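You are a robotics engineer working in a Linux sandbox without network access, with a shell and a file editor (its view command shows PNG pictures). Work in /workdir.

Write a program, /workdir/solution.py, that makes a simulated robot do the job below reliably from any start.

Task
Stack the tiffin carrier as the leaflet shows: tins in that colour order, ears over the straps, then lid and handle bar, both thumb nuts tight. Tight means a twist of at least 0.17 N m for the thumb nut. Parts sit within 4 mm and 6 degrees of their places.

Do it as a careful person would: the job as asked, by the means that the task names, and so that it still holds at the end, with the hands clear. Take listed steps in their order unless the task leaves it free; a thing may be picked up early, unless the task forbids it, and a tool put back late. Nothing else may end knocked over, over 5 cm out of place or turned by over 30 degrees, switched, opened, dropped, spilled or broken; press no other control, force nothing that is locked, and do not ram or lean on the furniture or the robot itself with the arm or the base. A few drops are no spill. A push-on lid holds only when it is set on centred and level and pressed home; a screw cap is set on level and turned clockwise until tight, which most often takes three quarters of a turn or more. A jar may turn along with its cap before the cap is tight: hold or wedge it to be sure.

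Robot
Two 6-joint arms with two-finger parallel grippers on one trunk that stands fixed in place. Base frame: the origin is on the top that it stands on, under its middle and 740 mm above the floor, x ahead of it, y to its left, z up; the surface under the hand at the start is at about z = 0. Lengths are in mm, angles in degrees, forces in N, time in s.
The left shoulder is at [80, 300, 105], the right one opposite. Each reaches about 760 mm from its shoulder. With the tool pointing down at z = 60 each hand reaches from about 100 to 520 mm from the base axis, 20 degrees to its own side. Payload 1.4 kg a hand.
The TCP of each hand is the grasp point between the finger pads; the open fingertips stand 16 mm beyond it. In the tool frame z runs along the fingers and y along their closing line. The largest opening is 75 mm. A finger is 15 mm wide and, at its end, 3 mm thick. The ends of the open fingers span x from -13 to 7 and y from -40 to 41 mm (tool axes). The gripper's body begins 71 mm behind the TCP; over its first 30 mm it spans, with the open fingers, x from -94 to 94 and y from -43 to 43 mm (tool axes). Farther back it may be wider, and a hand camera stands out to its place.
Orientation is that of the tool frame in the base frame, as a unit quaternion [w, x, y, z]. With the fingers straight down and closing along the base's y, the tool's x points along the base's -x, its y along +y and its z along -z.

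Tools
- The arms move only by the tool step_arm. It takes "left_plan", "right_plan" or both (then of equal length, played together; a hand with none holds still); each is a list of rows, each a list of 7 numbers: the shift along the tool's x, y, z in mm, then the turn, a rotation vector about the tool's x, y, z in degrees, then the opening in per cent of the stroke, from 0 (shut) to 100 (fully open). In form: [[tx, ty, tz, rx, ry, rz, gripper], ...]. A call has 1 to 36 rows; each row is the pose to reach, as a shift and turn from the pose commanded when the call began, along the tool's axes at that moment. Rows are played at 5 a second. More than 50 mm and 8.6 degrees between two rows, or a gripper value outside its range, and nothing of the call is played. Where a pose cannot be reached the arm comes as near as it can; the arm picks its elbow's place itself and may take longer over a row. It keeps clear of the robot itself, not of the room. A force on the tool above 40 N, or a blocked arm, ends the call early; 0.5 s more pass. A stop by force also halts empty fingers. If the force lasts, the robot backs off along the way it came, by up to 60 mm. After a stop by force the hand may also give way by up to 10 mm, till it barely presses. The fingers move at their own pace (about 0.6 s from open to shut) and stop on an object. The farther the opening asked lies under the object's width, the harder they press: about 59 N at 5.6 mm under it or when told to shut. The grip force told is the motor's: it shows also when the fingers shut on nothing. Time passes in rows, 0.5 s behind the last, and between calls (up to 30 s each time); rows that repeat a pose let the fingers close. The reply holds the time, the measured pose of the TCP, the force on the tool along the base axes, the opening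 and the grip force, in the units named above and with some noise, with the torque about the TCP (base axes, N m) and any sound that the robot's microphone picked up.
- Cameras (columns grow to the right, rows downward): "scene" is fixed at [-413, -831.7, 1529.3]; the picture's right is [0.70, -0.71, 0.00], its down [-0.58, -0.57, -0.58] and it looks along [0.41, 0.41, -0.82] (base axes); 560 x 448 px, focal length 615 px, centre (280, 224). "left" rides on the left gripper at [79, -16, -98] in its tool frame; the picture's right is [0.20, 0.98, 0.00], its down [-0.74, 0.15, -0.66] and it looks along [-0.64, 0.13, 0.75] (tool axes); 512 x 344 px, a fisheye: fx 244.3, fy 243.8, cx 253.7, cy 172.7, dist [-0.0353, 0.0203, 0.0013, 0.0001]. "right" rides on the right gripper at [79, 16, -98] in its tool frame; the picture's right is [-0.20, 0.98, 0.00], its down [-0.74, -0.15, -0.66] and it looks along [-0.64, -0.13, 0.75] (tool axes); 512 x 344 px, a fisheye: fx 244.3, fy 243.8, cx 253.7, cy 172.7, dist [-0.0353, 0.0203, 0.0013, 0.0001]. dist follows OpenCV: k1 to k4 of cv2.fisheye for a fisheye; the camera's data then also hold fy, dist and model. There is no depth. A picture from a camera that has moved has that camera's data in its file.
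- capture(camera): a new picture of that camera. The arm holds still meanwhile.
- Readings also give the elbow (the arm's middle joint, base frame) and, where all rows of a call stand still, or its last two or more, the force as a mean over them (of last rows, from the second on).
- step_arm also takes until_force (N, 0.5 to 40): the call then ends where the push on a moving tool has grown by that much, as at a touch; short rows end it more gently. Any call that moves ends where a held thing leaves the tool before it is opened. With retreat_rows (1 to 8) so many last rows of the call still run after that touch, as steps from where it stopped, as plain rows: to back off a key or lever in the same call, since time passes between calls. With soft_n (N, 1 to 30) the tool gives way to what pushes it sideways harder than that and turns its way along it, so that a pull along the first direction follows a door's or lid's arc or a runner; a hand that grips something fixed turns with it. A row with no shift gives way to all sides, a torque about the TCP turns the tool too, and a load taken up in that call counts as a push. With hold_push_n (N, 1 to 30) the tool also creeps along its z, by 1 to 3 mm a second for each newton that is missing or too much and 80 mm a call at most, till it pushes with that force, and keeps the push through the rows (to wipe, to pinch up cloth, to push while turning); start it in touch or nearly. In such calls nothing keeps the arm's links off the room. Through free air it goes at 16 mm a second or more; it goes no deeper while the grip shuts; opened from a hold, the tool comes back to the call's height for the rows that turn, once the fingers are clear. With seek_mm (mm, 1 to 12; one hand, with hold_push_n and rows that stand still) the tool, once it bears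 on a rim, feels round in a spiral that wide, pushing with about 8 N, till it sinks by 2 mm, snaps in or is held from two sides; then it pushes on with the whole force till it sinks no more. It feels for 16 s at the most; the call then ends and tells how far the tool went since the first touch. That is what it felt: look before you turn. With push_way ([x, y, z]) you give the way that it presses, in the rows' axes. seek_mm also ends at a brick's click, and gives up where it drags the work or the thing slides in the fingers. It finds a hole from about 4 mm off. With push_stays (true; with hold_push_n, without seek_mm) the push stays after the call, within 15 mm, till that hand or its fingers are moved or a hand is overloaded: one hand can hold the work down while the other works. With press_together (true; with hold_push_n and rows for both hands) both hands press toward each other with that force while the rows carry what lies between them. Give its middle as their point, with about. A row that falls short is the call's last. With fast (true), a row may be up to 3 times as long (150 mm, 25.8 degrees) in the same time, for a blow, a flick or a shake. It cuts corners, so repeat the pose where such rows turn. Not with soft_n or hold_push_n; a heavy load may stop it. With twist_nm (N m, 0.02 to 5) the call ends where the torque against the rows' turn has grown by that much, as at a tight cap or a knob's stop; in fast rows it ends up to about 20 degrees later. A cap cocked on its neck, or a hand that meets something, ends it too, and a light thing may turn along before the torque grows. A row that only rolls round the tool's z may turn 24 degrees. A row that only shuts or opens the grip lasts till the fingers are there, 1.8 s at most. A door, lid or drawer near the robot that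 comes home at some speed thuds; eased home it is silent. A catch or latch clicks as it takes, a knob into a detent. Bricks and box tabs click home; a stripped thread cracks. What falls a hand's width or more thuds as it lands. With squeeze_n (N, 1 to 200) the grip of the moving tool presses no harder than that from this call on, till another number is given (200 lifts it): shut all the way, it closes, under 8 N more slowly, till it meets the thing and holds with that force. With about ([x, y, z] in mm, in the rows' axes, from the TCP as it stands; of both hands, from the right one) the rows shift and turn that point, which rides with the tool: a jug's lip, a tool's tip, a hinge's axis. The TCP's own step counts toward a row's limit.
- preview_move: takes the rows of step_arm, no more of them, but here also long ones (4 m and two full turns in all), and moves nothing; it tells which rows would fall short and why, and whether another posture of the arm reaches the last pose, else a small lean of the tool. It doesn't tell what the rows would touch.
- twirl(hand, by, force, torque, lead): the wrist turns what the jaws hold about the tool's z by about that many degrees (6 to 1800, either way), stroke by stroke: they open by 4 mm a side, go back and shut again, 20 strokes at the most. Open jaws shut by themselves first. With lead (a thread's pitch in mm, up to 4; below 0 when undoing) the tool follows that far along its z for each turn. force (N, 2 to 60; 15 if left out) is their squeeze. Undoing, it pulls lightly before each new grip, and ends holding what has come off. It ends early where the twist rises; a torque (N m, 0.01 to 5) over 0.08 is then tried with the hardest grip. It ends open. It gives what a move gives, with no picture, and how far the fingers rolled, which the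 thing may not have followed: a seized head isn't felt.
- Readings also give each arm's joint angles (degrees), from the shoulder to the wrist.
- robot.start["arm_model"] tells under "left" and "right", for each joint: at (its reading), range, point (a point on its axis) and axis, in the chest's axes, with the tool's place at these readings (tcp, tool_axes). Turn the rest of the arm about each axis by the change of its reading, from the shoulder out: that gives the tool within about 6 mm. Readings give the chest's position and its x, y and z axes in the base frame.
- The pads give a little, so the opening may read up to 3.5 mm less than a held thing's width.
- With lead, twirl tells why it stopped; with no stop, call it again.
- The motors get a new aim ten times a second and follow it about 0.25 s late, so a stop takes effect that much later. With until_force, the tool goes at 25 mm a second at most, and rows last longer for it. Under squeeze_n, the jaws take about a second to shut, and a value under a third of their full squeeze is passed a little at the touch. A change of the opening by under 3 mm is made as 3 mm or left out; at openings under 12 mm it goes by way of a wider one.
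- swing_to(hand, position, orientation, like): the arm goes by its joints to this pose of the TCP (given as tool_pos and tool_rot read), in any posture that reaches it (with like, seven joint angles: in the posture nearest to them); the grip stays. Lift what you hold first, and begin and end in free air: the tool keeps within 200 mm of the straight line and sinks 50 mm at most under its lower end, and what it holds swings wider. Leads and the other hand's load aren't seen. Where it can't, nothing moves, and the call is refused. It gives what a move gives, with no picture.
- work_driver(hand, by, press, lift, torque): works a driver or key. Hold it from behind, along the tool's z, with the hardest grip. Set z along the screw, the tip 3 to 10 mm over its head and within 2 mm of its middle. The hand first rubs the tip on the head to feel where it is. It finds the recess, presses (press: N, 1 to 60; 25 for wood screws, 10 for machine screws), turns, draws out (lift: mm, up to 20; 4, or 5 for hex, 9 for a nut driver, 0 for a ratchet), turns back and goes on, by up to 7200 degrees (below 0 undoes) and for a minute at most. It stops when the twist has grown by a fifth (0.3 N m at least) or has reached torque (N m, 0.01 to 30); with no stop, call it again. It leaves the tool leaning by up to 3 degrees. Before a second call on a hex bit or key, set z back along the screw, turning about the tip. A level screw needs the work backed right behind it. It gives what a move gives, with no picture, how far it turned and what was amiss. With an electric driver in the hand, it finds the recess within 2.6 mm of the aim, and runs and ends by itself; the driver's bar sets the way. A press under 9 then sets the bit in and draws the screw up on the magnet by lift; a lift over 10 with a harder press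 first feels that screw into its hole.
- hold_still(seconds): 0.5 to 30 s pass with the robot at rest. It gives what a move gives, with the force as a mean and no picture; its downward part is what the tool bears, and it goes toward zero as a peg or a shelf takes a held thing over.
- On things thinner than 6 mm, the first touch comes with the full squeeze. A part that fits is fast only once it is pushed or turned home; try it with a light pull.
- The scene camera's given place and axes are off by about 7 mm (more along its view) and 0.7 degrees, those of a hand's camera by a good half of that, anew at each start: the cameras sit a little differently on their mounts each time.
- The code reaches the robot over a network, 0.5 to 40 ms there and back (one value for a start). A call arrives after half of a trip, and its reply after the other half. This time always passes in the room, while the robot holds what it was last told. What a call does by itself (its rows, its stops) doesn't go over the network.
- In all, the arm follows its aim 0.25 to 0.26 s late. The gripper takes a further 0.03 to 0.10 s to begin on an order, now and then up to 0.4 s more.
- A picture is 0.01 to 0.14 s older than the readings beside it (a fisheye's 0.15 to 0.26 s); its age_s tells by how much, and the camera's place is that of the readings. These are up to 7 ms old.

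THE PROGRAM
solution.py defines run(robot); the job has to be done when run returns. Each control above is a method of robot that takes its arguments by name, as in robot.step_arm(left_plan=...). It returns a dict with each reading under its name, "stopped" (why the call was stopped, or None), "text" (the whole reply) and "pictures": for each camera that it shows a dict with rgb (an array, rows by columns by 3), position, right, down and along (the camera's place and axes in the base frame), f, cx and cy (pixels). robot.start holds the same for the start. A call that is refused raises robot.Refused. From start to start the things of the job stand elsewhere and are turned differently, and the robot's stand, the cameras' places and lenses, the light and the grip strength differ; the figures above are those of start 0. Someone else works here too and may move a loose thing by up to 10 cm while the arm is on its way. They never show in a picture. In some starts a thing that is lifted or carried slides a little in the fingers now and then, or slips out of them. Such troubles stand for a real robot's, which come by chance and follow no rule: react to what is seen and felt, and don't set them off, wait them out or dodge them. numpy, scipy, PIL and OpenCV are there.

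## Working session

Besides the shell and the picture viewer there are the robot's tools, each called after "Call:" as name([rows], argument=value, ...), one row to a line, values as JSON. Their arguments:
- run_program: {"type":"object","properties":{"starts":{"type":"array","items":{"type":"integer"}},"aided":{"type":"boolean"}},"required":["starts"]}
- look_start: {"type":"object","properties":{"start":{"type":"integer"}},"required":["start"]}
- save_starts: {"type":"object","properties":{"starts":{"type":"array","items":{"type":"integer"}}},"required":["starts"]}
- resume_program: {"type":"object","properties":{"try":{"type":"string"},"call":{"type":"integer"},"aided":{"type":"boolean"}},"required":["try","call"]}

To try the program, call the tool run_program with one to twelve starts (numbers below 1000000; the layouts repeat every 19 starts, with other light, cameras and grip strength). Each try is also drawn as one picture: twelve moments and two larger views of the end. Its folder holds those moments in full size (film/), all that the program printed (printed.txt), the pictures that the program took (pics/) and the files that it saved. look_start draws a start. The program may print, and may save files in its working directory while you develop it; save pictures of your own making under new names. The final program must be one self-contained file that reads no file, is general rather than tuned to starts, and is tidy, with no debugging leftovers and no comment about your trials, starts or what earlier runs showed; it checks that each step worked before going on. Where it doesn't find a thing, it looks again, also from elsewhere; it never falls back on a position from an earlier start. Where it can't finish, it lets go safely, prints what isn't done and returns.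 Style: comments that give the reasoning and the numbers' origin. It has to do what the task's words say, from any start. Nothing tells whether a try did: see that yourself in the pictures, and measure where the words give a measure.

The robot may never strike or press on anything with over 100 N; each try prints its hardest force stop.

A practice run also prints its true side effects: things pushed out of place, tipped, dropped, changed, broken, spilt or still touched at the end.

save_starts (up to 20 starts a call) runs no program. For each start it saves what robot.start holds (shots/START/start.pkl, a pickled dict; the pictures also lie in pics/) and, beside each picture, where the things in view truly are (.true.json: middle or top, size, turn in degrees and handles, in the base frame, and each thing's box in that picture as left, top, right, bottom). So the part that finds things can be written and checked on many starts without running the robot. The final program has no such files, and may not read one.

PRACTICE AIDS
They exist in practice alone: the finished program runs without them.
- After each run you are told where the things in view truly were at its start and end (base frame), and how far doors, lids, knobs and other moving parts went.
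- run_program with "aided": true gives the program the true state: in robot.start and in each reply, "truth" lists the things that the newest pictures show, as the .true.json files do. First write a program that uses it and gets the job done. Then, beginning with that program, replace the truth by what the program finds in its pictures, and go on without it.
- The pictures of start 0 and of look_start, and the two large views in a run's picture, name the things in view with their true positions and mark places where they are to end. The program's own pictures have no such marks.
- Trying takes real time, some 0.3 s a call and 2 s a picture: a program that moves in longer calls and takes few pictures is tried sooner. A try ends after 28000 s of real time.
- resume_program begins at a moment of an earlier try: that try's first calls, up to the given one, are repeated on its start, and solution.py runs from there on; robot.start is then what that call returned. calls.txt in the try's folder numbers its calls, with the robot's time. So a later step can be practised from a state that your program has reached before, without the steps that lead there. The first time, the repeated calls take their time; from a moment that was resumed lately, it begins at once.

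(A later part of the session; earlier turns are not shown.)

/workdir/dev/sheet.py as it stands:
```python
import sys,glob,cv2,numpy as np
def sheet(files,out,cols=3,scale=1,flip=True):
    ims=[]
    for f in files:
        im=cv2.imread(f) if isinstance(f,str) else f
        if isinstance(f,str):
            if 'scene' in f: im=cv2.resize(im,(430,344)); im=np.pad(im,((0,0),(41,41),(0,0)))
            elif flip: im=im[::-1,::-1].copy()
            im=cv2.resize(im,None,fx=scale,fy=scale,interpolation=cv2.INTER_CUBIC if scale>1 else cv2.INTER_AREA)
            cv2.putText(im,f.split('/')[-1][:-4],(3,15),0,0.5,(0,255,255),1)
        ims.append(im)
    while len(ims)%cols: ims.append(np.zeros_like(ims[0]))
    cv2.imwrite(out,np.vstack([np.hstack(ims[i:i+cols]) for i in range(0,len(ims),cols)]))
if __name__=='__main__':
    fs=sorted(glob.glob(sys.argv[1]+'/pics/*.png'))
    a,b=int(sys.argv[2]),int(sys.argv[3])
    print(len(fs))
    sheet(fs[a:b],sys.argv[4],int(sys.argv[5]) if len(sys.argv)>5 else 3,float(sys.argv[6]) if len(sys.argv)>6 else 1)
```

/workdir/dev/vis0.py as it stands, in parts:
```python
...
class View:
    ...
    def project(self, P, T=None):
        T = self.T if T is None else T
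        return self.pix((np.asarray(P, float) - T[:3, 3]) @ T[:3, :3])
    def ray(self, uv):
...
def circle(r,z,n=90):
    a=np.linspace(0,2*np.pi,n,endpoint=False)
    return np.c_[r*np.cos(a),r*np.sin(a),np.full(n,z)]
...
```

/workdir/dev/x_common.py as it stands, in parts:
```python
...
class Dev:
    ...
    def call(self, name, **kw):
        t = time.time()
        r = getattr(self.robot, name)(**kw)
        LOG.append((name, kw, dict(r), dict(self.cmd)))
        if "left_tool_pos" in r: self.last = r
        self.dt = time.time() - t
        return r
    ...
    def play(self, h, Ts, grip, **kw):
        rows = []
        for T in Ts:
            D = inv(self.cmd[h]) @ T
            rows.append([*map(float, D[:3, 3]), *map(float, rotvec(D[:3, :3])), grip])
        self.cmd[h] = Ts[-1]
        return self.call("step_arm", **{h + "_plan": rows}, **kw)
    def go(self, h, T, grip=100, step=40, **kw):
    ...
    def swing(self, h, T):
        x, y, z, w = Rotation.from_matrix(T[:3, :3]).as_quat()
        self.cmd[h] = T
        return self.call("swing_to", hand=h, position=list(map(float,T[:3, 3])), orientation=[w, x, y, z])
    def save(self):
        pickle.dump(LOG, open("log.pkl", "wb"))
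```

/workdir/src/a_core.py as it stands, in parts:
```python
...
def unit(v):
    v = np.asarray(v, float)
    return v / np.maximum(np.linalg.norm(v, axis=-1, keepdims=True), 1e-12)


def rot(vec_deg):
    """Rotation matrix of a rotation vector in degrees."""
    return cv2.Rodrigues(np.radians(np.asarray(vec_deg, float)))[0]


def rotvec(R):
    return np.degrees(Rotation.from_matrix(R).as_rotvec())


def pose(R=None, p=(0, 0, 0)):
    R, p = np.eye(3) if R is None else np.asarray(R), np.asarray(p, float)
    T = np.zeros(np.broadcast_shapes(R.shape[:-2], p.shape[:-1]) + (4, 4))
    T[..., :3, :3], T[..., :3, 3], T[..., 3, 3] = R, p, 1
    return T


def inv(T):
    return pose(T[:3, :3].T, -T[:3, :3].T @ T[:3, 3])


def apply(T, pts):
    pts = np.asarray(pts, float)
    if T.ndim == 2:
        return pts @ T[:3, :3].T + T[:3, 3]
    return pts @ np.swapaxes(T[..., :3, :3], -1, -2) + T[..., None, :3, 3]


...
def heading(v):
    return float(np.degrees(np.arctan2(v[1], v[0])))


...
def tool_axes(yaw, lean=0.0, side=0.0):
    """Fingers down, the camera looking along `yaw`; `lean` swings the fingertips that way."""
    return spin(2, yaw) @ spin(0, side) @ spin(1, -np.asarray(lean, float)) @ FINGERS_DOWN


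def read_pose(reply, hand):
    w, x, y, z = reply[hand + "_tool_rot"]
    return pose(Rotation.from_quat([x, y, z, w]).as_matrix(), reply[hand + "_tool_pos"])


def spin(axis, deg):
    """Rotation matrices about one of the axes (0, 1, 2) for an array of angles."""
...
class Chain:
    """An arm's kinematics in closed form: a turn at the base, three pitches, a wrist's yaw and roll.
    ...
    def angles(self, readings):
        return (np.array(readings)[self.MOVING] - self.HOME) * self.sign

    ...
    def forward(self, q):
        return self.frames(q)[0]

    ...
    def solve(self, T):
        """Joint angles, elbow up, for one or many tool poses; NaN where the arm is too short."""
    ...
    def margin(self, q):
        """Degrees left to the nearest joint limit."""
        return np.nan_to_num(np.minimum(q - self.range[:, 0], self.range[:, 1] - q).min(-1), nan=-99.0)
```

```bash
cd /workdir; ls -ld --time-style=full-iso runs/*/log.pkl runs/*/solution.py; python3 dev/sheet.py runs/004_start1 3 18 dev/a.png 4 0.9
```

```text
-rw-r--r-- 1 agent agent 14363848 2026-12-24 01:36:18.790669104 +0000 runs/003_start0/log.pkl
-rw-r--r-- 1 agent agent     6978 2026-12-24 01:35:16.560314206 +0000 runs/003_start0/solution.py
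-rw-r--r-- 1 agent agent  8899092 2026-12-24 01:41:13.346655875 +0000 runs/004_start1/log.pkl
-rw-r--r-- 1 agent agent     9278 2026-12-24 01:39:22.700794390 +0000 runs/004_start1/solution.py
-rw-r--r-- 1 agent agent  8898894 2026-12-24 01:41:09.526656047 +0000 runs/004_start2/log.pkl
-rw-r--r-- 1 agent agent     9278 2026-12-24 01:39:24.493512823 +0000 runs/004_start2/solution.py
16
```

View /workdir/dev/a.png

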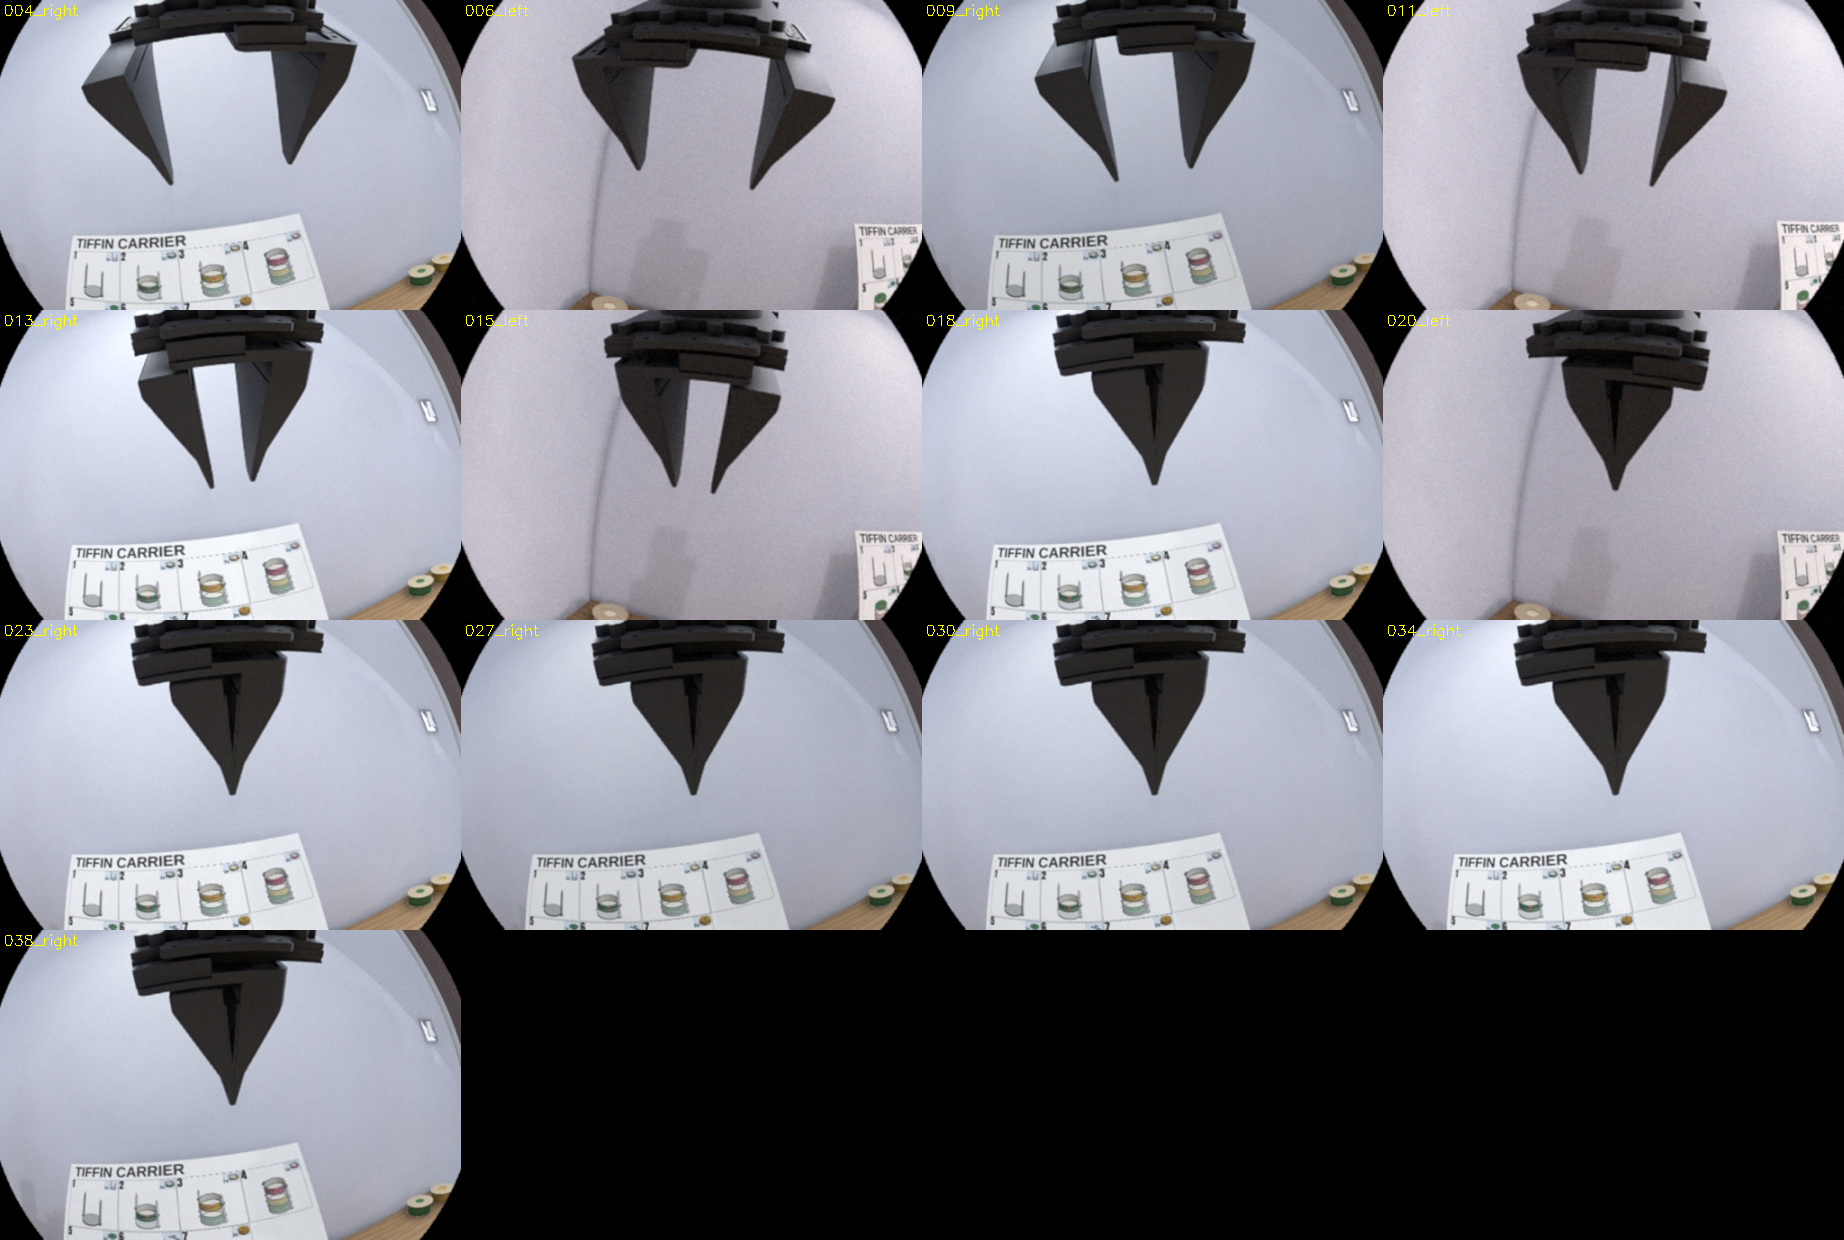

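```bash
cd /workdir && cat > dev/t.py <<'E'
exec(open('dev/vis0.py').read())
np.set_printoptions(precision=2,suppress=True,linewidth=200,floatmode='fixed',sign=' ')
for run in ['004_start1','004_start2']:
    L=pickle.load(open(f'runs/{run}/log.pkl','rb'))
    h='right';C=Chain(L[0][2],h)
    k=len(L)-30-3-41-1
    q0=C.solve(L[k][3][h])
    X=[];Y=[]
    for i,(n,kw,r,c) in enumerate(L[k:]):
        qc=C.solve(c[h])-q0; q=(C.solve(read_pose(r,h))+C.angles(r[h+'_joint angles']))/2-q0
        X.append(qc);Y.append(q)
        if run=='004_start1' and (i<24 or 40<i<54): print(n[:4],qc,q,q-qc,r['right_tool_pos'])
    X=np.array(X);Y=np.array(Y)
    im=np.full((300,1800,3),255,np.uint8)
    for j in range(6):
        p=np.c_[X[:,j]*45+150+300*j,150-Y[:,j]*45].astype(np.int32)
        cv2.line(im,(300*j,300),(300*j+300,0),(200,200,200))
        cv2.polylines(im,[p[:42]],False,(255,0,0))
        for u in p[45:]: cv2.circle(im,tuple(map(int,u)),2,(0,0,255),-1)
    if run=='004_start1': a=im
cv2.imwrite('dev/a.png',np.vstack([a,im]))
E
python3 dev/t.py
```

```text
step [ 0.00  0.00  0.00  0.00  0.00  0.00] [-0.33 -0.64  0.69 -0.75 -0.39 -0.32] [-0.33 -0.64  0.69 -0.75 -0.39 -0.32] [380.6, -202.9, 260.9]
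step [ 0.00 -0.00  0.00  0.00  0.00  0.00] [-0.30 -0.65  0.71 -0.71 -0.36 -0.35] [-0.30 -0.65  0.71 -0.71 -0.36 -0.35] [380.5, -202.6, 260.8]
step [ 0.30  0.30 -0.30  0.30  0.30  0.30] [-0.09  0.15 -0.06  0.07 -0.06  0.01] [-0.39 -0.15  0.24 -0.23 -0.36 -0.29] [380.6, -200.8, 259.3]
step [ 0.60  0.60 -0.60  0.60  0.60  0.60] [ 0.24  0.46 -0.46  0.30  0.30  0.18] [-0.36 -0.14  0.14 -0.30 -0.30 -0.42] [380.3, -197.8, 259.4]
step [ 0.90  0.90 -0.90  0.90  0.90  0.90] [ 0.73  0.44 -0.44  0.29  0.32  0.50] [-0.17 -0.46  0.46 -0.61 -0.58 -0.40] [379.4, -195.2, 259.4]
step [ 1.20  1.20 -1.20  1.20  1.20  1.20] [ 0.81  0.62 -0.52  0.42  0.95  0.99] [-0.39 -0.58  0.68 -0.78 -0.25 -0.21] [378.9, -193.4, 259.1]
step [ 1.50  1.50 -1.50  1.50  1.50  1.50] [ 1.13  1.36 -1.37  1.13  1.12  1.14] [-0.37 -0.14  0.13 -0.37 -0.38 -0.36] [379.0, -191.0, 258.1]
step [ 1.80  1.80 -1.80  1.80  1.80  1.80] [ 1.34  1.46 -1.36  1.13  1.42  1.54] [-0.46 -0.34  0.44 -0.67 -0.38 -0.26] [378.6, -189.1, 257.6]
step [ 2.10  2.10 -2.10  2.10  2.10  2.10] [ 1.60  1.48 -1.42  1.25  1.89  1.82] [-0.50 -0.62  0.68 -0.85 -0.21 -0.28] [377.6, -186.8, 257.8]
step [ 2.40  2.40 -2.40  2.40  2.40  2.40] [ 2.03  1.99 -1.66  1.72  2.03  1.97] [-0.37 -0.41  0.74 -0.68 -0.37 -0.43] [376.8, -184.0, 255.7]
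step [ 2.70  2.70 -2.70  2.70  2.70  2.70] [ 2.30  2.31 -2.07  2.00  2.42  2.25] [-0.40 -0.39  0.63 -0.70 -0.28 -0.45] [376.2, -181.7, 255.8]
step [ 3.00  3.00 -3.00  3.00  3.00  3.00] [ 2.51  2.29 -2.03  1.97  2.75  2.43] [-0.49 -0.71  0.97 -1.03 -0.25 -0.57] [375.5, -179.7, 255.8]
step [ 2.70  2.70 -2.70  2.70  2.70  2.70] [ 2.48  2.35 -2.12  2.11  2.72  2.45] [-0.22 -0.35  0.58 -0.59  0.02 -0.25] [375.5, -179.9, 255.9]
step [ 2.40  2.40 -2.40  2.40  2.40  2.40] [ 2.43  2.40 -2.19  2.09  2.52  2.32] [ 0.03 -0.00  0.21 -0.31  0.12 -0.08] [376.0, -180.5, 255.9]
step [ 2.10  2.10 -2.10  2.10  2.10  2.10] [ 2.28  2.37 -2.16  2.05  2.30  2.38] [ 0.18  0.27 -0.06 -0.05  0.20  0.28] [376.7, -182.1, 256.0]
step [ 1.80  1.80 -1.80  1.80  1.80  1.80] [ 2.03  2.22 -2.04  1.96  2.33  2.15] [ 0.23  0.42 -0.24  0.16  0.53  0.35] [376.7, -183.2, 256.1]
step [ 1.50  1.50 -1.50  1.50  1.50  1.50] [ 1.90  2.24 -2.11  2.03  1.88  1.79] [ 0.40  0.74 -0.61  0.53  0.38  0.29] [377.2, -185.0, 256.4]
step [ 1.20  1.20 -1.20  1.20  1.20  1.20] [ 1.60  2.20 -2.04  1.98  1.54  1.52] [ 0.40  1.00 -0.84  0.78  0.34  0.32] [378.0, -187.5, 256.2]
step [ 0.90  0.90 -0.90  0.90  0.90  0.90] [ 1.22  1.58 -1.34  1.42  1.25  1.18] [ 0.32  0.68 -0.44  0.52  0.35  0.28] [378.3, -190.2, 256.6]
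step [ 0.60  0.60 -0.60  0.60  0.60  0.60] [ 0.85  1.23 -0.97  1.09  1.00  0.82] [ 0.25  0.63 -0.37  0.49  0.40  0.22] [378.6, -192.8, 256.9]
step [ 0.30  0.30 -0.30  0.30  0.30  0.30] [ 0.68  0.99 -0.80  0.84  0.71  0.46] [ 0.38  0.69 -0.50  0.54  0.41  0.16] [379.1, -194.4, 257.6]
step [ 0.00  0.00  0.00  0.00  0.00  0.00] [ 0.33  0.62 -0.61  0.65  0.48  0.21] [ 0.33  0.62 -0.61  0.65  0.48  0.21] [379.3, -196.8, 258.7]
step [-0.30 -0.30  0.30 -0.30 -0.30 -0.30] [-0.05  0.18 -0.07  0.30  0.30 -0.13] [ 0.25  0.48 -0.37  0.60  0.60  0.17] [379.2, -199.6, 259.1]
step [-0.60 -0.60  0.60 -0.60 -0.60 -0.60] [-0.39  0.03  0.02  0.05  0.02 -0.42] [ 0.21  0.63 -0.58  0.65  0.62  0.18] [380.7, -202.0, 259.6]
step [ 0.00 -0.00  0.00 -0.00 -0.00 -0.00] [-0.25 -0.54  0.65 -0.66 -0.36 -0.33] [-0.25 -0.54  0.65 -0.66 -0.36 -0.33] [380.5, -202.1, 260.6]
hold [ 0.00 -0.00  0.00 -0.00 -0.00 -0.00] [-0.23 -0.53  0.58 -0.65 -0.35 -0.23] [-0.23 -0.53  0.58 -0.65 -0.35 -0.23] [380.5, -201.9, 260.8]
hold [ 0.00 -0.00  0.00 -0.00 -0.00 -0.00] [-0.17 -0.58  0.63 -0.71 -0.36 -0.25] [-0.17 -0.58  0.63 -0.71 -0.36 -0.25] [380.5, -201.8, 260.9]
hold [ 0.00 -0.00  0.00 -0.00 -0.00 -0.00] [-0.16 -0.57  0.62 -0.72 -0.37 -0.25] [-0.16 -0.57  0.62 -0.72 -0.37 -0.25] [380.6, -201.7, 260.9]
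step [ 0.55 -0.92 -1.84 -1.93  1.25  1.65] [ 0.33 -0.49 -1.06 -1.61  0.71  1.01] [-0.21  0.43  0.77  0.32 -0.55 -0.64] [385.4, -195.0, 272.1]
step [ 0.43  0.92  0.17  1.74  1.26 -1.99] [ 0.41  0.19 -0.47  1.10  0.77 -1.62] [-0.01 -0.73 -0.65 -0.64 -0.49  0.37] [375.3, -195.3, 259.9]
step [ 1.43 -1.87  0.92 -1.30  1.45  0.17] [ 1.14 -1.54  0.78 -0.78  1.00 -0.13] [-0.29  0.33 -0.14  0.52 -0.45 -0.30] [374.5, -191.7, 265.5]
step [-0.80 -0.31 -1.89 -1.50  0.68  0.59] [-0.59 -1.06 -0.92 -1.20  0.89  0.46] [ 0.21 -0.75  0.97  0.31  0.21 -0.13] [383.5, -200.2, 273.7]
step [ 0.46 -0.47  1.99  1.92  0.74  0.60] [-0.02 -0.69  1.48  1.46  0.88  0.58] [-0.48 -0.23 -0.51 -0.46  0.14 -0.02] [369.4, -201.3, 252.9]
step [ 0.75 -0.44 -1.46  0.89  0.10 -0.76] [ 0.36 -0.71 -0.54  1.46  0.61 -0.15] [-0.39 -0.27  0.92  0.58  0.50  0.61] [372.4, -198.1, 264.4]
step [-0.06  1.56  1.74 -0.57  0.29 -0.71] [-0.20  0.87  1.37  0.05  0.65 -0.13] [-0.14 -0.68 -0.36  0.62  0.36  0.58] [379.1, -199.6, 247.4]
step [ 0.38 -0.65 -0.43  1.56 -1.09  0.49] [ 0.01  0.23  0.41  1.02 -0.49  0.32] [-0.37  0.87  0.84 -0.54  0.60 -0.18] [376.4, -202.8, 254.8]
step [-1.66  1.33  1.15 -1.04  1.51 -1.77] [-1.61  0.50  0.95 -0.66  1.28 -1.20] [ 0.05 -0.83 -0.20  0.38 -0.22  0.57] [383.5, -204.2, 253.1]
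```

View /workdir/dev/a.png

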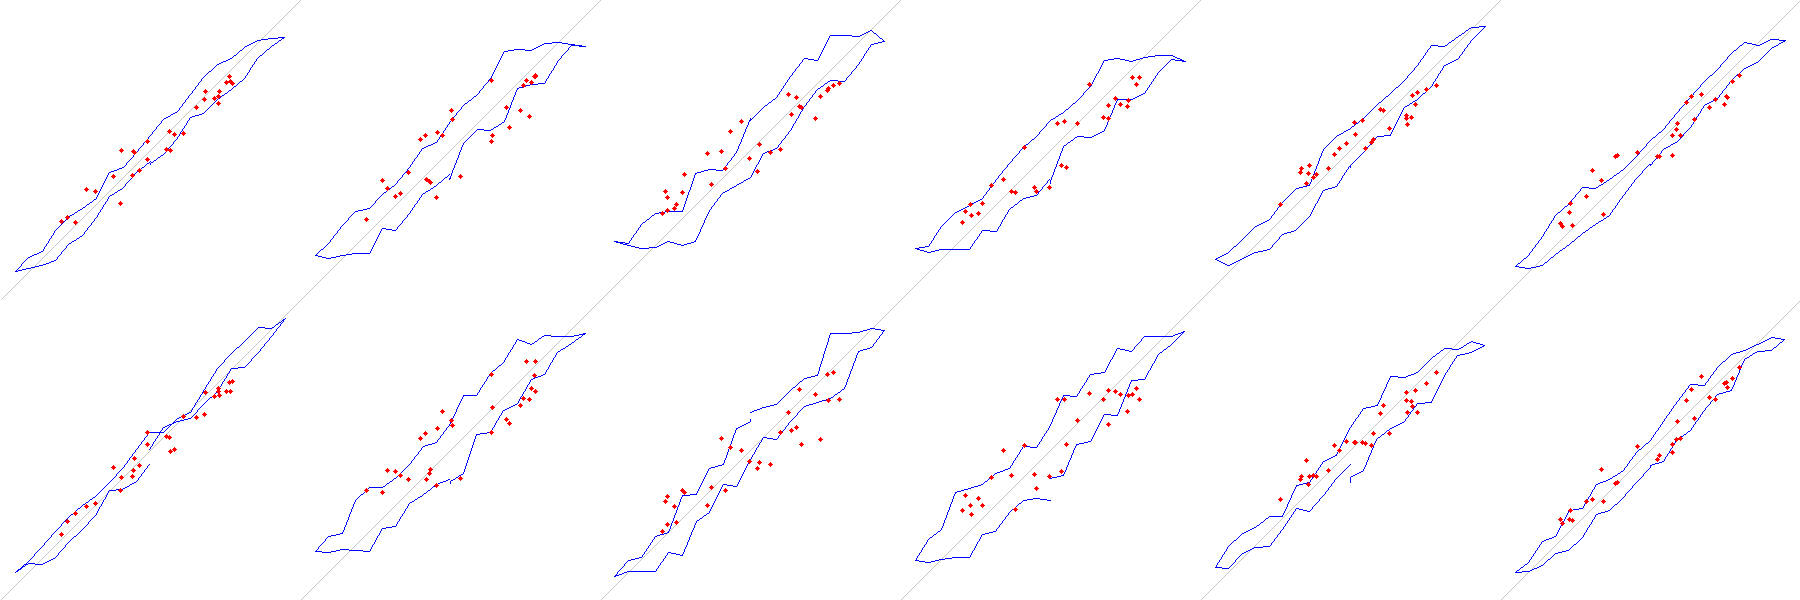

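```bash
cd /workdir && cat > dev/x3.py <<'E'

def gpts():
    P=[]
    for y in np.linspace(-30,30,5):
        for x in np.linspace(-94,7,7): P+= [[x,y*1.5,-70],[x,y*1.5,-100]]
    for z in np.linspace(-70,16,8): P+=[[0,0,z],[(z-16)*0.8,0,z]]
    for x in np.linspace(0,100,6): P+=[[x,16,-105],[x,-16,-105]]
    P+=[[-74,0,-150],[-130,0,-140],[-130,0,-190],[-44,40,-170],[-44,-40,-170]]
    return np.array(P)
def run(robot):
    D = Dev(robot)
    rng=np.random.default_rng(1)
    tr=[t for t in robot.start["truth"] if "yaw" in t]
    G=gpts()
    def clear(Ts):
        P=apply(Ts,G); d=P[...,2]-60
        for t in tr:
            Q=apply(inv(pose(rot([0,0,t["yaw"]]),t["centre"])),P.reshape(-1,3)).reshape(P.shape)
            sz=np.array(t["size"])/2
            if "frame" in t["name"]: sz[1]=10
            d=np.minimum(d,np.linalg.norm(np.maximum(np.abs(Q)-sz,0),axis=-1))
        for b in ([60,300],[60,-300],[0,0]): d=np.minimum(d,np.linalg.norm(P[...,:2]-b,axis=-1)-70)
        return d.min(-1)
    cs=np.array([t["centre"] for t in tr if t["name"] in("tiffin tin","tiffin lid","tiffin carrier frame")]); cs[:,2]=30
    try:
        D.swing("right", pose(tool_axes(0, 50), [360, -300, 330]))
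        D.swing("left", pose(tool_axes(0, 50), [360, 300, 330]))
        if abs(tr[0]["centre"][0]-343)<2:
            D.go("right", pose(tool_axes(70, 55), [330, -40, 340]),100)
            for R,g in [(tool_axes(-15,60),0),(tool_axes(-15,60),100),(tool_axes(-20,70)@spin(2,80),0),(tool_axes(-20,70)@spin(2,-80),0),(tool_axes(-90,85),40)]:
                D.go("left", pose(R, [415, 55, 290]),g)
                D.play("left",[D.cmd["left"]]*2,g)
                D.call("capture",camera="right")
            D.go("left", pose(tool_axes(0, 50), [360, 300, 330]))
        for h,sg in (("right",-1),("left",1)):
            C=D.ch[h]; k=0
            while k<14:
                p=rng.uniform([150,-480 if sg<0 else -200,100],[480,100 if sg<0 else 330,280])
                T=pose(tool_axes(heading(p-C.base)+rng.uniform(-100,100),rng.uniform(-35,45),rng.uniform(-25,25)),p)
                q=C.solve(T)
                if C.margin(q)<4 or abs(q[4])>55: continue
                cam=apply(T,[79,0,-98]); d=unit(cs-cam)@T[:3,:3]
                if ((d@unit([-0.5,sg*0.1,0.85])>np.cos(np.radians(45)))&(np.abs(np.degrees(np.arctan2(-d[:,0],d[:,2]))-30)<22)).sum()<3: continue
                if clear(C.forward(np.linspace(C.solve(D.cmd[h]),q,25))).min()<25: continue
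                D.go(h,T,0); D.call("capture",camera=h); k+=1
            if sg<0:
                for z in (0,60,120):
                    T=pose(tool_axes(heading(D.cmd[h][:3,3]-C.base),60),C.base+330*unit((D.cmd[h][:3,3]-C.base)*[1,1,0])+[0,0,330+z])
                    if clear(C.forward(np.linspace(C.solve(D.cmd[h]),C.solve(T),25))).min()>20: break
                D.go(h,T,0)
                D.go(h, pose(tool_axes(-30, 60), [330, -450, 330]),0)
    finally:
        D.save()
E
cat src/a_core.py dev/x_common.py dev/x3.py > solution.py
```

```text
(no output)
```

Call:
run_program(starts=[2,3,8,16], aided=true)

```text
start 2: the program ran to its end; ended at 85 s after 77 calls; force stops 0; side effects: none; picture: runs/005_start2/film.png
truly, at the start (base frame, mm): tiffin carrier frame middle [343.0, -36.0, 86.0], turned 44.0 degrees; tiffin tin middle [419.0, -298.0, 31.0], turned 91.0 degrees; tiffin tin middle [240.0, 159.0, 31.0], turned 96.0 degrees; tiffin tin middle [429.0, 168.0, 31.0], turned -88.0 degrees; tiffin lid middle [235.0, -243.0, 22.0], turned 78.0 degrees; handle bar middle [350.0, 281.0, 30.0], turned 2.0 degrees; thumb nut middle [451.0, 333.0, 15.0], turned 166.0 degrees; thumb nut middle [311.0, 347.0, 15.0], turned 179.0 degrees; parts board middle [337.0, -257.0, 4.0], turned -92.0 degrees; parts board middle [352.0, 226.0, 4.0], turned -88.0 degrees; face towel middle [451.0, -458.0, 24.0], its own corners [[440.0, -392.0, 18.0], [481.0, -469.0, 3.0], [481.0, -397.0, 22.0], [351.0, -553.0, 4.0]], 24% lying open; tiffin carrier leaflet middle [636.0, -43.0, 133.0], turned -90.0 degrees; gift napkin middle [461.0, -628.0, 18.0], its own corners [[406.0, -704.0, 25.0], [506.0, -669.0, 2.0], [506.0, -670.0, 20.0], [362.0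, -624.0, 5.0]], 22% lying open; ribbon spool middle [677.0, -595.0, 15.0], turned 90.0 degrees
truly, at the end (base frame, mm): tiffin carrier frame middle [343.0, -36.0, 86.0], turned 44.0 degrees; tiffin tin middle [419.0, -298.0, 31.0], turned 91.0 degrees; tiffin tin middle [240.0, 159.0, 31.0], turned 96.0 degrees; tiffin tin middle [429.0, 168.0, 31.0], turned -88.0 degrees; tiffin lid middle [235.0, -243.0, 22.0], turned 78.0 degrees; handle bar middle [350.0, 281.0, 30.0], turned 2.0 degrees; thumb nut middle [451.0, 333.0, 15.0], turned 166.0 degrees; thumb nut middle [311.0, 347.0, 15.0], turned 179.0 degrees; parts board middle [352.0, 226.0, 4.0], turned -88.0 degrees; tiffin carrier leaflet middle [636.0, -43.0, 133.0], turned -90.0 degrees; face towel middle [451.0, -458.0, 24.0], its own corners [[440.0, -392.0, 18.0], [481.0, -469.0, 3.0], [481.0, -397.0, 22.0], [351.0, -553.0, 4.0]], 24% lying open; parts board middle [337.0, -257.0, 4.0], turned -92.0 degrees; gift napkin middle [461.0, -628.0, 18.0], its own corners [[406.0, -704.0, 25.0], [506.0, -669.0, 2.0], [506.0, -670.0, 20.0], [362.0, -624.0, 5.0]], 22% lying open

start 3: the program ran to its end; ended at 59 s after 60 calls; force stops 0; side effects: none; picture: runs/005_start3/film.png
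truly, at the start (base frame, mm): tiffin carrier frame middle [404.0, -134.0, 86.0], turned -159.0 degrees; tiffin tin middle [410.0, -384.0, 31.0], turned 92.0 degrees; tiffin tin middle [251.0, 63.0, 31.0], turned -180.0 degrees; tiffin tin middle [411.0, 49.0, 31.0], turned -91.0 degrees; tiffin lid middle [232.0, -312.0, 22.0], turned 95.0 degrees; handle bar middle [339.0, 166.0, 30.0], turned -1.0 degrees; thumb nut middle [364.0, 258.0, 11.0], turned -27.0 degrees; thumb nut middle [430.0, 207.0, 15.0], turned -3.0 degrees; parts board middle [346.0, -338.0, 4.0], turned -90.0 degrees; parts board middle [338.0, 111.0, 4.0], turned -91.0 degrees; face towel middle [451.0, -558.0, 24.0], its own corners [[440.0, -492.0, 18.0], [481.0, -569.0, 3.0], [481.0, -497.0, 22.0], [351.0, -653.0, 4.0]], 24% lying open; tiffin carrier leaflet middle [626.0, -95.0, 133.0], turned -90.0 degrees
truly, at the end (base frame, mm): tiffin carrier frame middle [404.0, -134.0, 86.0], turned -159.0 degrees; tiffin tin middle [410.0, -384.0, 31.0], turned 92.0 degrees; tiffin tin middle [271.0, 86.0, 31.0], turned -180.0 degrees; tiffin tin middle [411.0, 49.0, 31.0], turned -91.0 degrees; tiffin lid middle [232.0, -312.0, 22.0], turned 95.0 degrees; handle bar middle [339.0, 166.0, 30.0], turned -1.0 degrees; thumb nut middle [364.0, 258.0, 11.0], turned -27.0 degrees; thumb nut middle [430.0, 207.0, 15.0], turned -3.0 degrees; parts board middle [338.0, 111.0, 4.0], turned -91.0 degrees; face towel middle [451.0, -558.0, 24.0], its own corners [[440.0, -492.0, 18.0], [481.0, -569.0, 3.0], [481.0, -497.0, 22.0], [351.0, -653.0, 4.0]], 24% lying open; parts board middle [346.0, -338.0, 4.0], turned -90.0 degrees; tiffin carrier leaflet middle [626.0, -95.0, 133.0], turned -90.0 degrees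; gift napkin middle [461.0, -728.0, 18.0], its own corners [[406.0, -804.0, 25.0], [506.0, -769.0, 2.0], [506.0, -770.0, 20.0], [362.0, -724.0, 5.0]], 22% lying open

start 8: the program ran to its end; ended at 67 s after 60 calls; force stops 0; side effects: none; picture: runs/005_start8/film.png
truly, at the start (base frame, mm): tiffin carrier frame middle [339.0, -55.0, 86.0], turned 7.0 degrees; tiffin tin middle [431.0, -259.0, 31.0], turned 84.0 degrees; tiffin tin middle [271.0, 158.0, 31.0], turned -94.0 degrees; tiffin tin middle [420.0, 148.0, 31.0], turned -94.0 degrees; tiffin lid middle [265.0, -263.0, 22.0], turned -85.0 degrees; handle bar middle [343.0, 291.0, 30.0], turned -165.0 degrees; thumb nut middle [474.0, 293.0, 15.0], turned -139.0 degrees; thumb nut middle [387.0, 359.0, 10.0], turned 24.0 degrees; parts board middle [340.0, -257.0, 4.0], turned -85.0 degrees; parts board middle [350.0, 213.0, 4.0], turned -94.0 degrees; face towel middle [451.0, -458.0, 24.0], its own corners [[440.0, -392.0, 18.0], [481.0, -469.0, 3.0], [481.0, -397.0, 22.0], [351.0, -553.0, 4.0]], 24% lying open; tiffin carrier leaflet middle [623.0, -82.0, 133.0], turned -91.0 degrees; gift napkin middle [461.0, -628.0, 18.0], its own corners [[406.0, -704.0, 25.0], [506.0, -669.0, 2.0], [506.0, -670.0, 20.0], [362.0, -624.0, 5.0]], 22% lying open; ribbon spool middle [667.0, 585.0, 15.0], turned 90.0 degrees
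truly, at the end (base frame, mm): tiffin carrier frame middle [339.0, -55.0, 86.0], turned 7.0 degrees; tiffin tin middle [431.0, -259.0, 31.0], turned 84.0 degrees; tiffin tin middle [271.0, 158.0, 31.0], turned -94.0 degrees; tiffin tin middle [420.0, 148.0, 31.0], turned -94.0 degrees; tiffin lid middle [265.0, -263.0, 22.0], turned -85.0 degrees; handle bar middle [343.0, 291.0, 30.0], turned -165.0 degrees; thumb nut middle [474.0, 293.0, 15.0], turned -139.0 degrees; parts board middle [350.0, 213.0, 4.0], turned -94.0 degrees; face towel middle [451.0, -458.0, 24.0], its own corners [[440.0, -392.0, 18.0], [481.0, -469.0, 3.0], [481.0, -397.0, 22.0], [351.0, -553.0, 4.0]], 24% lying open; parts board middle [340.0, -257.0, 4.0], turned -85.0 degrees; gift napkin middle [461.0, -628.0, 18.0], its own corners [[406.0, -704.0, 25.0], [506.0, -669.0, 2.0], [506.0, -670.0, 20.0], [362.0, -624.0, 5.0]], 22% lying open

start 16: the program ran to its end; ended at 72 s after 60 calls; force stops 0; side effects: none; picture: runs/005_start16/film.png
truly, at the start (base frame, mm): tiffin carrier frame middle [297.0, -145.0, 86.0], turned 34.0 degrees; tiffin tin middle [420.0, -362.0, 31.0], turned -93.0 degrees; tiffin tin middle [256.0, 69.0, 31.0], turned 3.0 degrees; tiffin tin middle [428.0, 52.0, 31.0], turned -90.0 degrees; tiffin lid middle [225.0, -376.0, 22.0], turned 25.0 degrees; handle bar middle [353.0, 168.0, 30.0], turned 0.0 degrees; thumb nut middle [309.0, 225.0, 15.0], turned 90.0 degrees; thumb nut middle [473.0, 209.0, 15.0], turned 85.0 degrees; parts board middle [345.0, -359.0, 4.0], turned -93.0 degrees; parts board middle [353.0, 113.0, 4.0], turned -90.0 degrees; tiffin carrier leaflet middle [624.0, -155.0, 133.0], turned -93.0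 degrees; face towel middle [451.0, -558.0, 24.0], its own corners [[440.0, -492.0, 18.0], [481.0, -569.0, 3.0], [481.0, -497.0, 22.0], [351.0, -653.0, 4.0]], 24% lying open
truly, at the end (base frame, mm): tiffin carrier frame middle [297.0, -145.0, 86.0], turned 34.0 degrees; tiffin tin middle [420.0, -362.0, 31.0], turned -93.0 degrees; tiffin tin middle [256.0, 69.0, 31.0], turned 3.0 degrees; tiffin tin middle [428.0, 52.0, 31.0], turned -90.0 degrees; tiffin lid middle [225.0, -376.0, 22.0], turned 25.0 degrees; handle bar middle [353.0, 168.0, 30.0], turned 0.0 degrees; thumb nut middle [309.0, 225.0, 15.0], turned 90.0 degrees; thumb nut middle [473.0, 209.0, 15.0], turned 85.0 degrees; parts board middle [353.0, 113.0, 4.0], turned -90.0 degrees; parts board middle [345.0, -359.0, 4.0], turned -93.0 degrees; face towel middle [451.0, -558.0, 24.0], its own corners [[440.0, -492.0, 18.0], [481.0, -569.0, 3.0], [481.0, -497.0, 22.0], [351.0, -653.0, 4.0]], 24% lying open; tiffin carrier leaflet middle [624.0, -155.0, 133.0], turned -93.0 degrees; gift napkin middle [461.0, -728.0, 18.0], its own corners [[406.0, -804.0, 25.0], [506.0, -769.0, 2.0], [506.0, -770.0, 20.0], [362.0, -724.0, 5.0]], 22% lying open
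```

```bash
cd /workdir; ls -ld --time-style=full-iso runs/005*/log.pkl runs/005*/solution.py | cut -c30-; python3 dev/sheet.py runs/005_start2 3 9 dev/a.png 3 1.2
```

```text
8425 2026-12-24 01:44:07.950648034 +0000 runs/005_start16/log.pkl
0915 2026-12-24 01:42:17.650823151 +0000 runs/005_start16/solution.py
8295 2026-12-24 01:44:27.474647157 +0000 runs/005_start2/log.pkl
0915 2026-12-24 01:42:20.530850840 +0000 runs/005_start2/solution.py
0144 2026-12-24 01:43:54.350648645 +0000 runs/005_start3/log.pkl
0915 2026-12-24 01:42:17.167686352 +0000 runs/005_start3/solution.py
3381 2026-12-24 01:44:02.634648273 +0000 runs/005_start8/log.pkl
0915 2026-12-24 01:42:18.905022391 +0000 runs/005_start8/solution.py
36
```

View /workdir/dev/a.png

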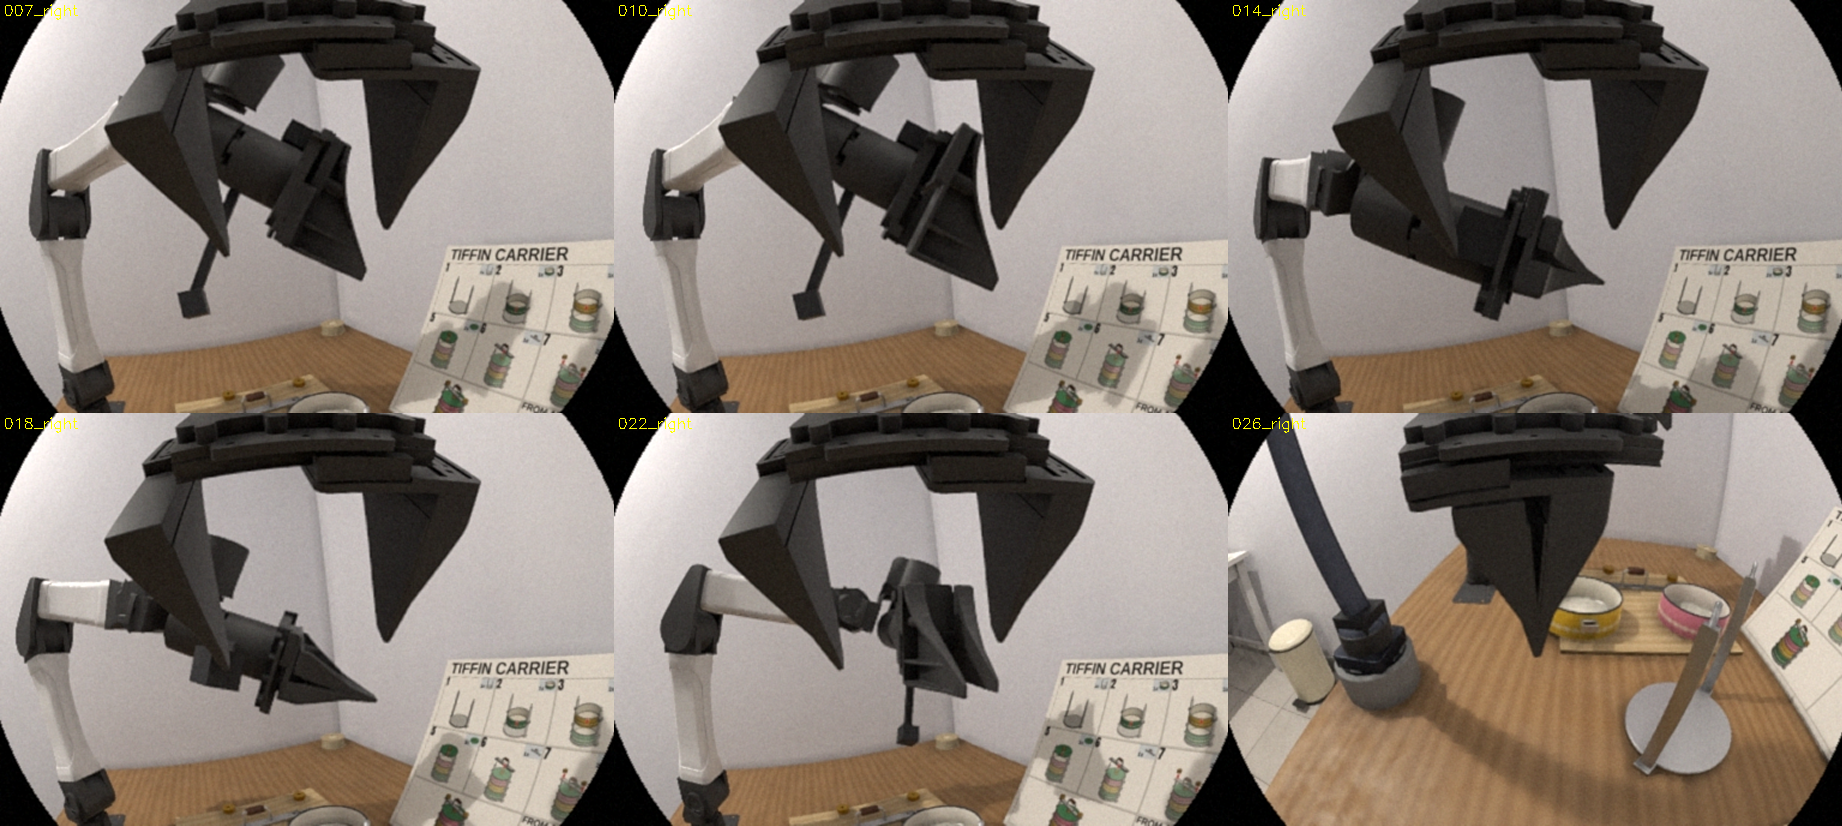

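```bash
cd /workdir && cat > dev/t.py <<'E'
exec(open('dev/vis0.py').read())
def caps(run):
    L=pickle.load(open(f'runs/{run}/log.pkl','rb')); out=[]; last=L[0][2]
    for n,kw,r,c in L:
        if n=='capture': out.append((View(r['pictures'][kw['camera']]),last,kw['camera']))
        else: last=r
    return out
def ortho(v,T,o,ax,ay,xr,yr,s=4,gain=1.6):
    X,Y=np.meshgrid(np.arange(xr[0],xr[1],1/s),np.arange(yr[0],yr[1],1/s))
    P=np.array(o)+X[...,None]*np.array(ax)+Y[...,None]*np.array(ay)
    uv=v.project(apply(T,P)).astype(np.float32)
    im=cv2.remap(v.rgb[...,::-1],uv[...,0],uv[...,1],cv2.INTER_CUBIC)
    im=(255*(im/255.)**(1/gain)).astype(np.uint8)
    for x in range(xr[0],xr[1],10):
        for y in range(yr[0],yr[1],10): cv2.circle(im,((x-xr[0])*s,(y-yr[0])*s),1,(0,0,255),-1)
        if x%20==0: cv2.putText(im,str(x),((x-xr[0])*s-8,12),0,0.4,(255,0,0))
    for y in range(yr[0],yr[1],20): cv2.putText(im,str(y),(0,(y-yr[0])*s+4),0,0.4,(255,0,0))
    return im
c=caps('005_start2'); v,r,h=c[0]
a=ortho(v,read_pose(r,'left'),[0,0,0],[1,0,0],[0,0,1],(-130,130),(-160,40))
c=caps('004_start1')
b=[ortho(v,read_pose(r,h),[4,0,0],[0,1,0],[0,0,1],(-80,80),(-80,20)) for v,r,h in (c[0],c[6])]
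cv2.imwrite('dev/a.png',np.hstack([a,np.vstack(b)]))
# tips triangulated over openings
for run in ['004_start1','004_start2']:
  c=caps(run)
  for h in ['right','left']:
    A=[];B=[]
    for v,r,hh in c[:8]:
        if hh!=h: continue
        M=inv(read_pose(r,h))@v.T; w=r[h+'_gripper_width']
        g=v.img.mean(-1)
        if w<5: print('  closed',w,r[h+'_finger_force'],np.round(M[:3,3],1),np.round(rotvec(M[:3,:3]),1)); continue
        for sg in (1,-1):
            u=v.project([2,sg*(w/2+1),8],M).astype(int)
            sub=g[u[1]-25:u[1]+25,u[0]-16:u[0]+16]; sub=cv2.resize(sub,None,fx=8,fy=8,interpolation=cv2.INTER_CUBIC)
            ys,xs=np.nonzero(sub<(sub.min()+np.median(sub[:20]))/2); k=ys<ys.min()+6
            t=np.array([(xs[k].mean()+.5)/8-.5+u[0]-16,(ys.min()+.5)/8-.5+u[1]-25])
            d=M[:3,:3]@v.ray(t); N=np.eye(3)-np.outer(d,d)
            A.append(N@np.c_[np.eye(3),[0,sg,0]]);B.append(N@(M[:3,3]-[0,sg*w/2,0]))
    x,res,*_=np.linalg.lstsq(np.vstack(A),np.hstack(B),rcond=None); print(run,h,np.round(x,2),res)
E
python3 dev/t.py; sed -n '/^def caps/,/^c=caps/p' dev/t.py | head -n -1 >> dev/vis0.py
```

```text
  closed 0.0 43.9 [ 79.4  16.5 -97.7] [-29.7 -36.3  96.7]
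004_start1 right [ 0.29  0.2  14.37  1.81] [0.44831705]
  closed 0.0 43.7 [ 78.4 -17.5 -98.4] [-34.4 -28.1  74.7]
004_start1 left [-1.5  -1.29 21.74  1.74] [0.09754118]
  closed 0.0 42.2 [ 79.2  16.8 -98.6] [-29.3 -36.3  96.8]
004_start2 right [ 5.04  1.36 16.41  1.92] [0.09511207]
  closed 0.0 42.6 [ 77.9 -17.7 -98. ] [-34.3 -28.   74.6]
004_start2 left [ 4.94 -3.22 12.57  1.75] [0.31765539]
```

View /workdir/dev/a.png

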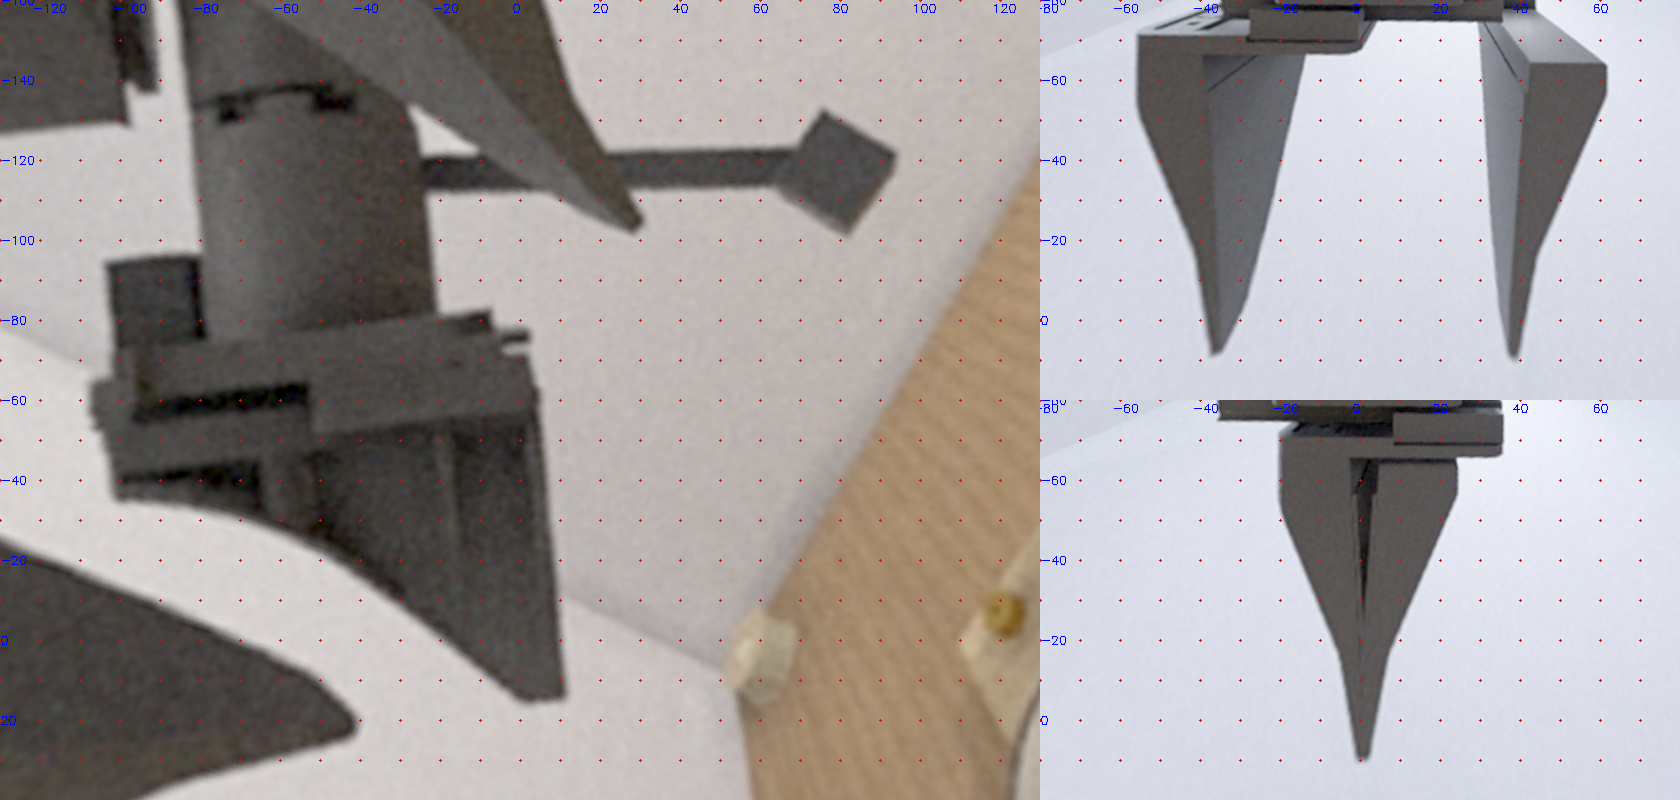

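```bash
cd /workdir
cat > dev/t.py <<'E'
import sys;sys.path.insert(0,'dev')
from sheet import *
fs=[]
for s in [2,3,8,16]:
    f=sorted(glob.glob(f'runs/005_start{s}/pics/*.png'))[-28:]
    fs+=[f[i] for i in (3,9,16,23)]
sheet(fs,'dev/a.png',4,0.9)
E
python3 dev/t.py
```

```text
(no output)
```

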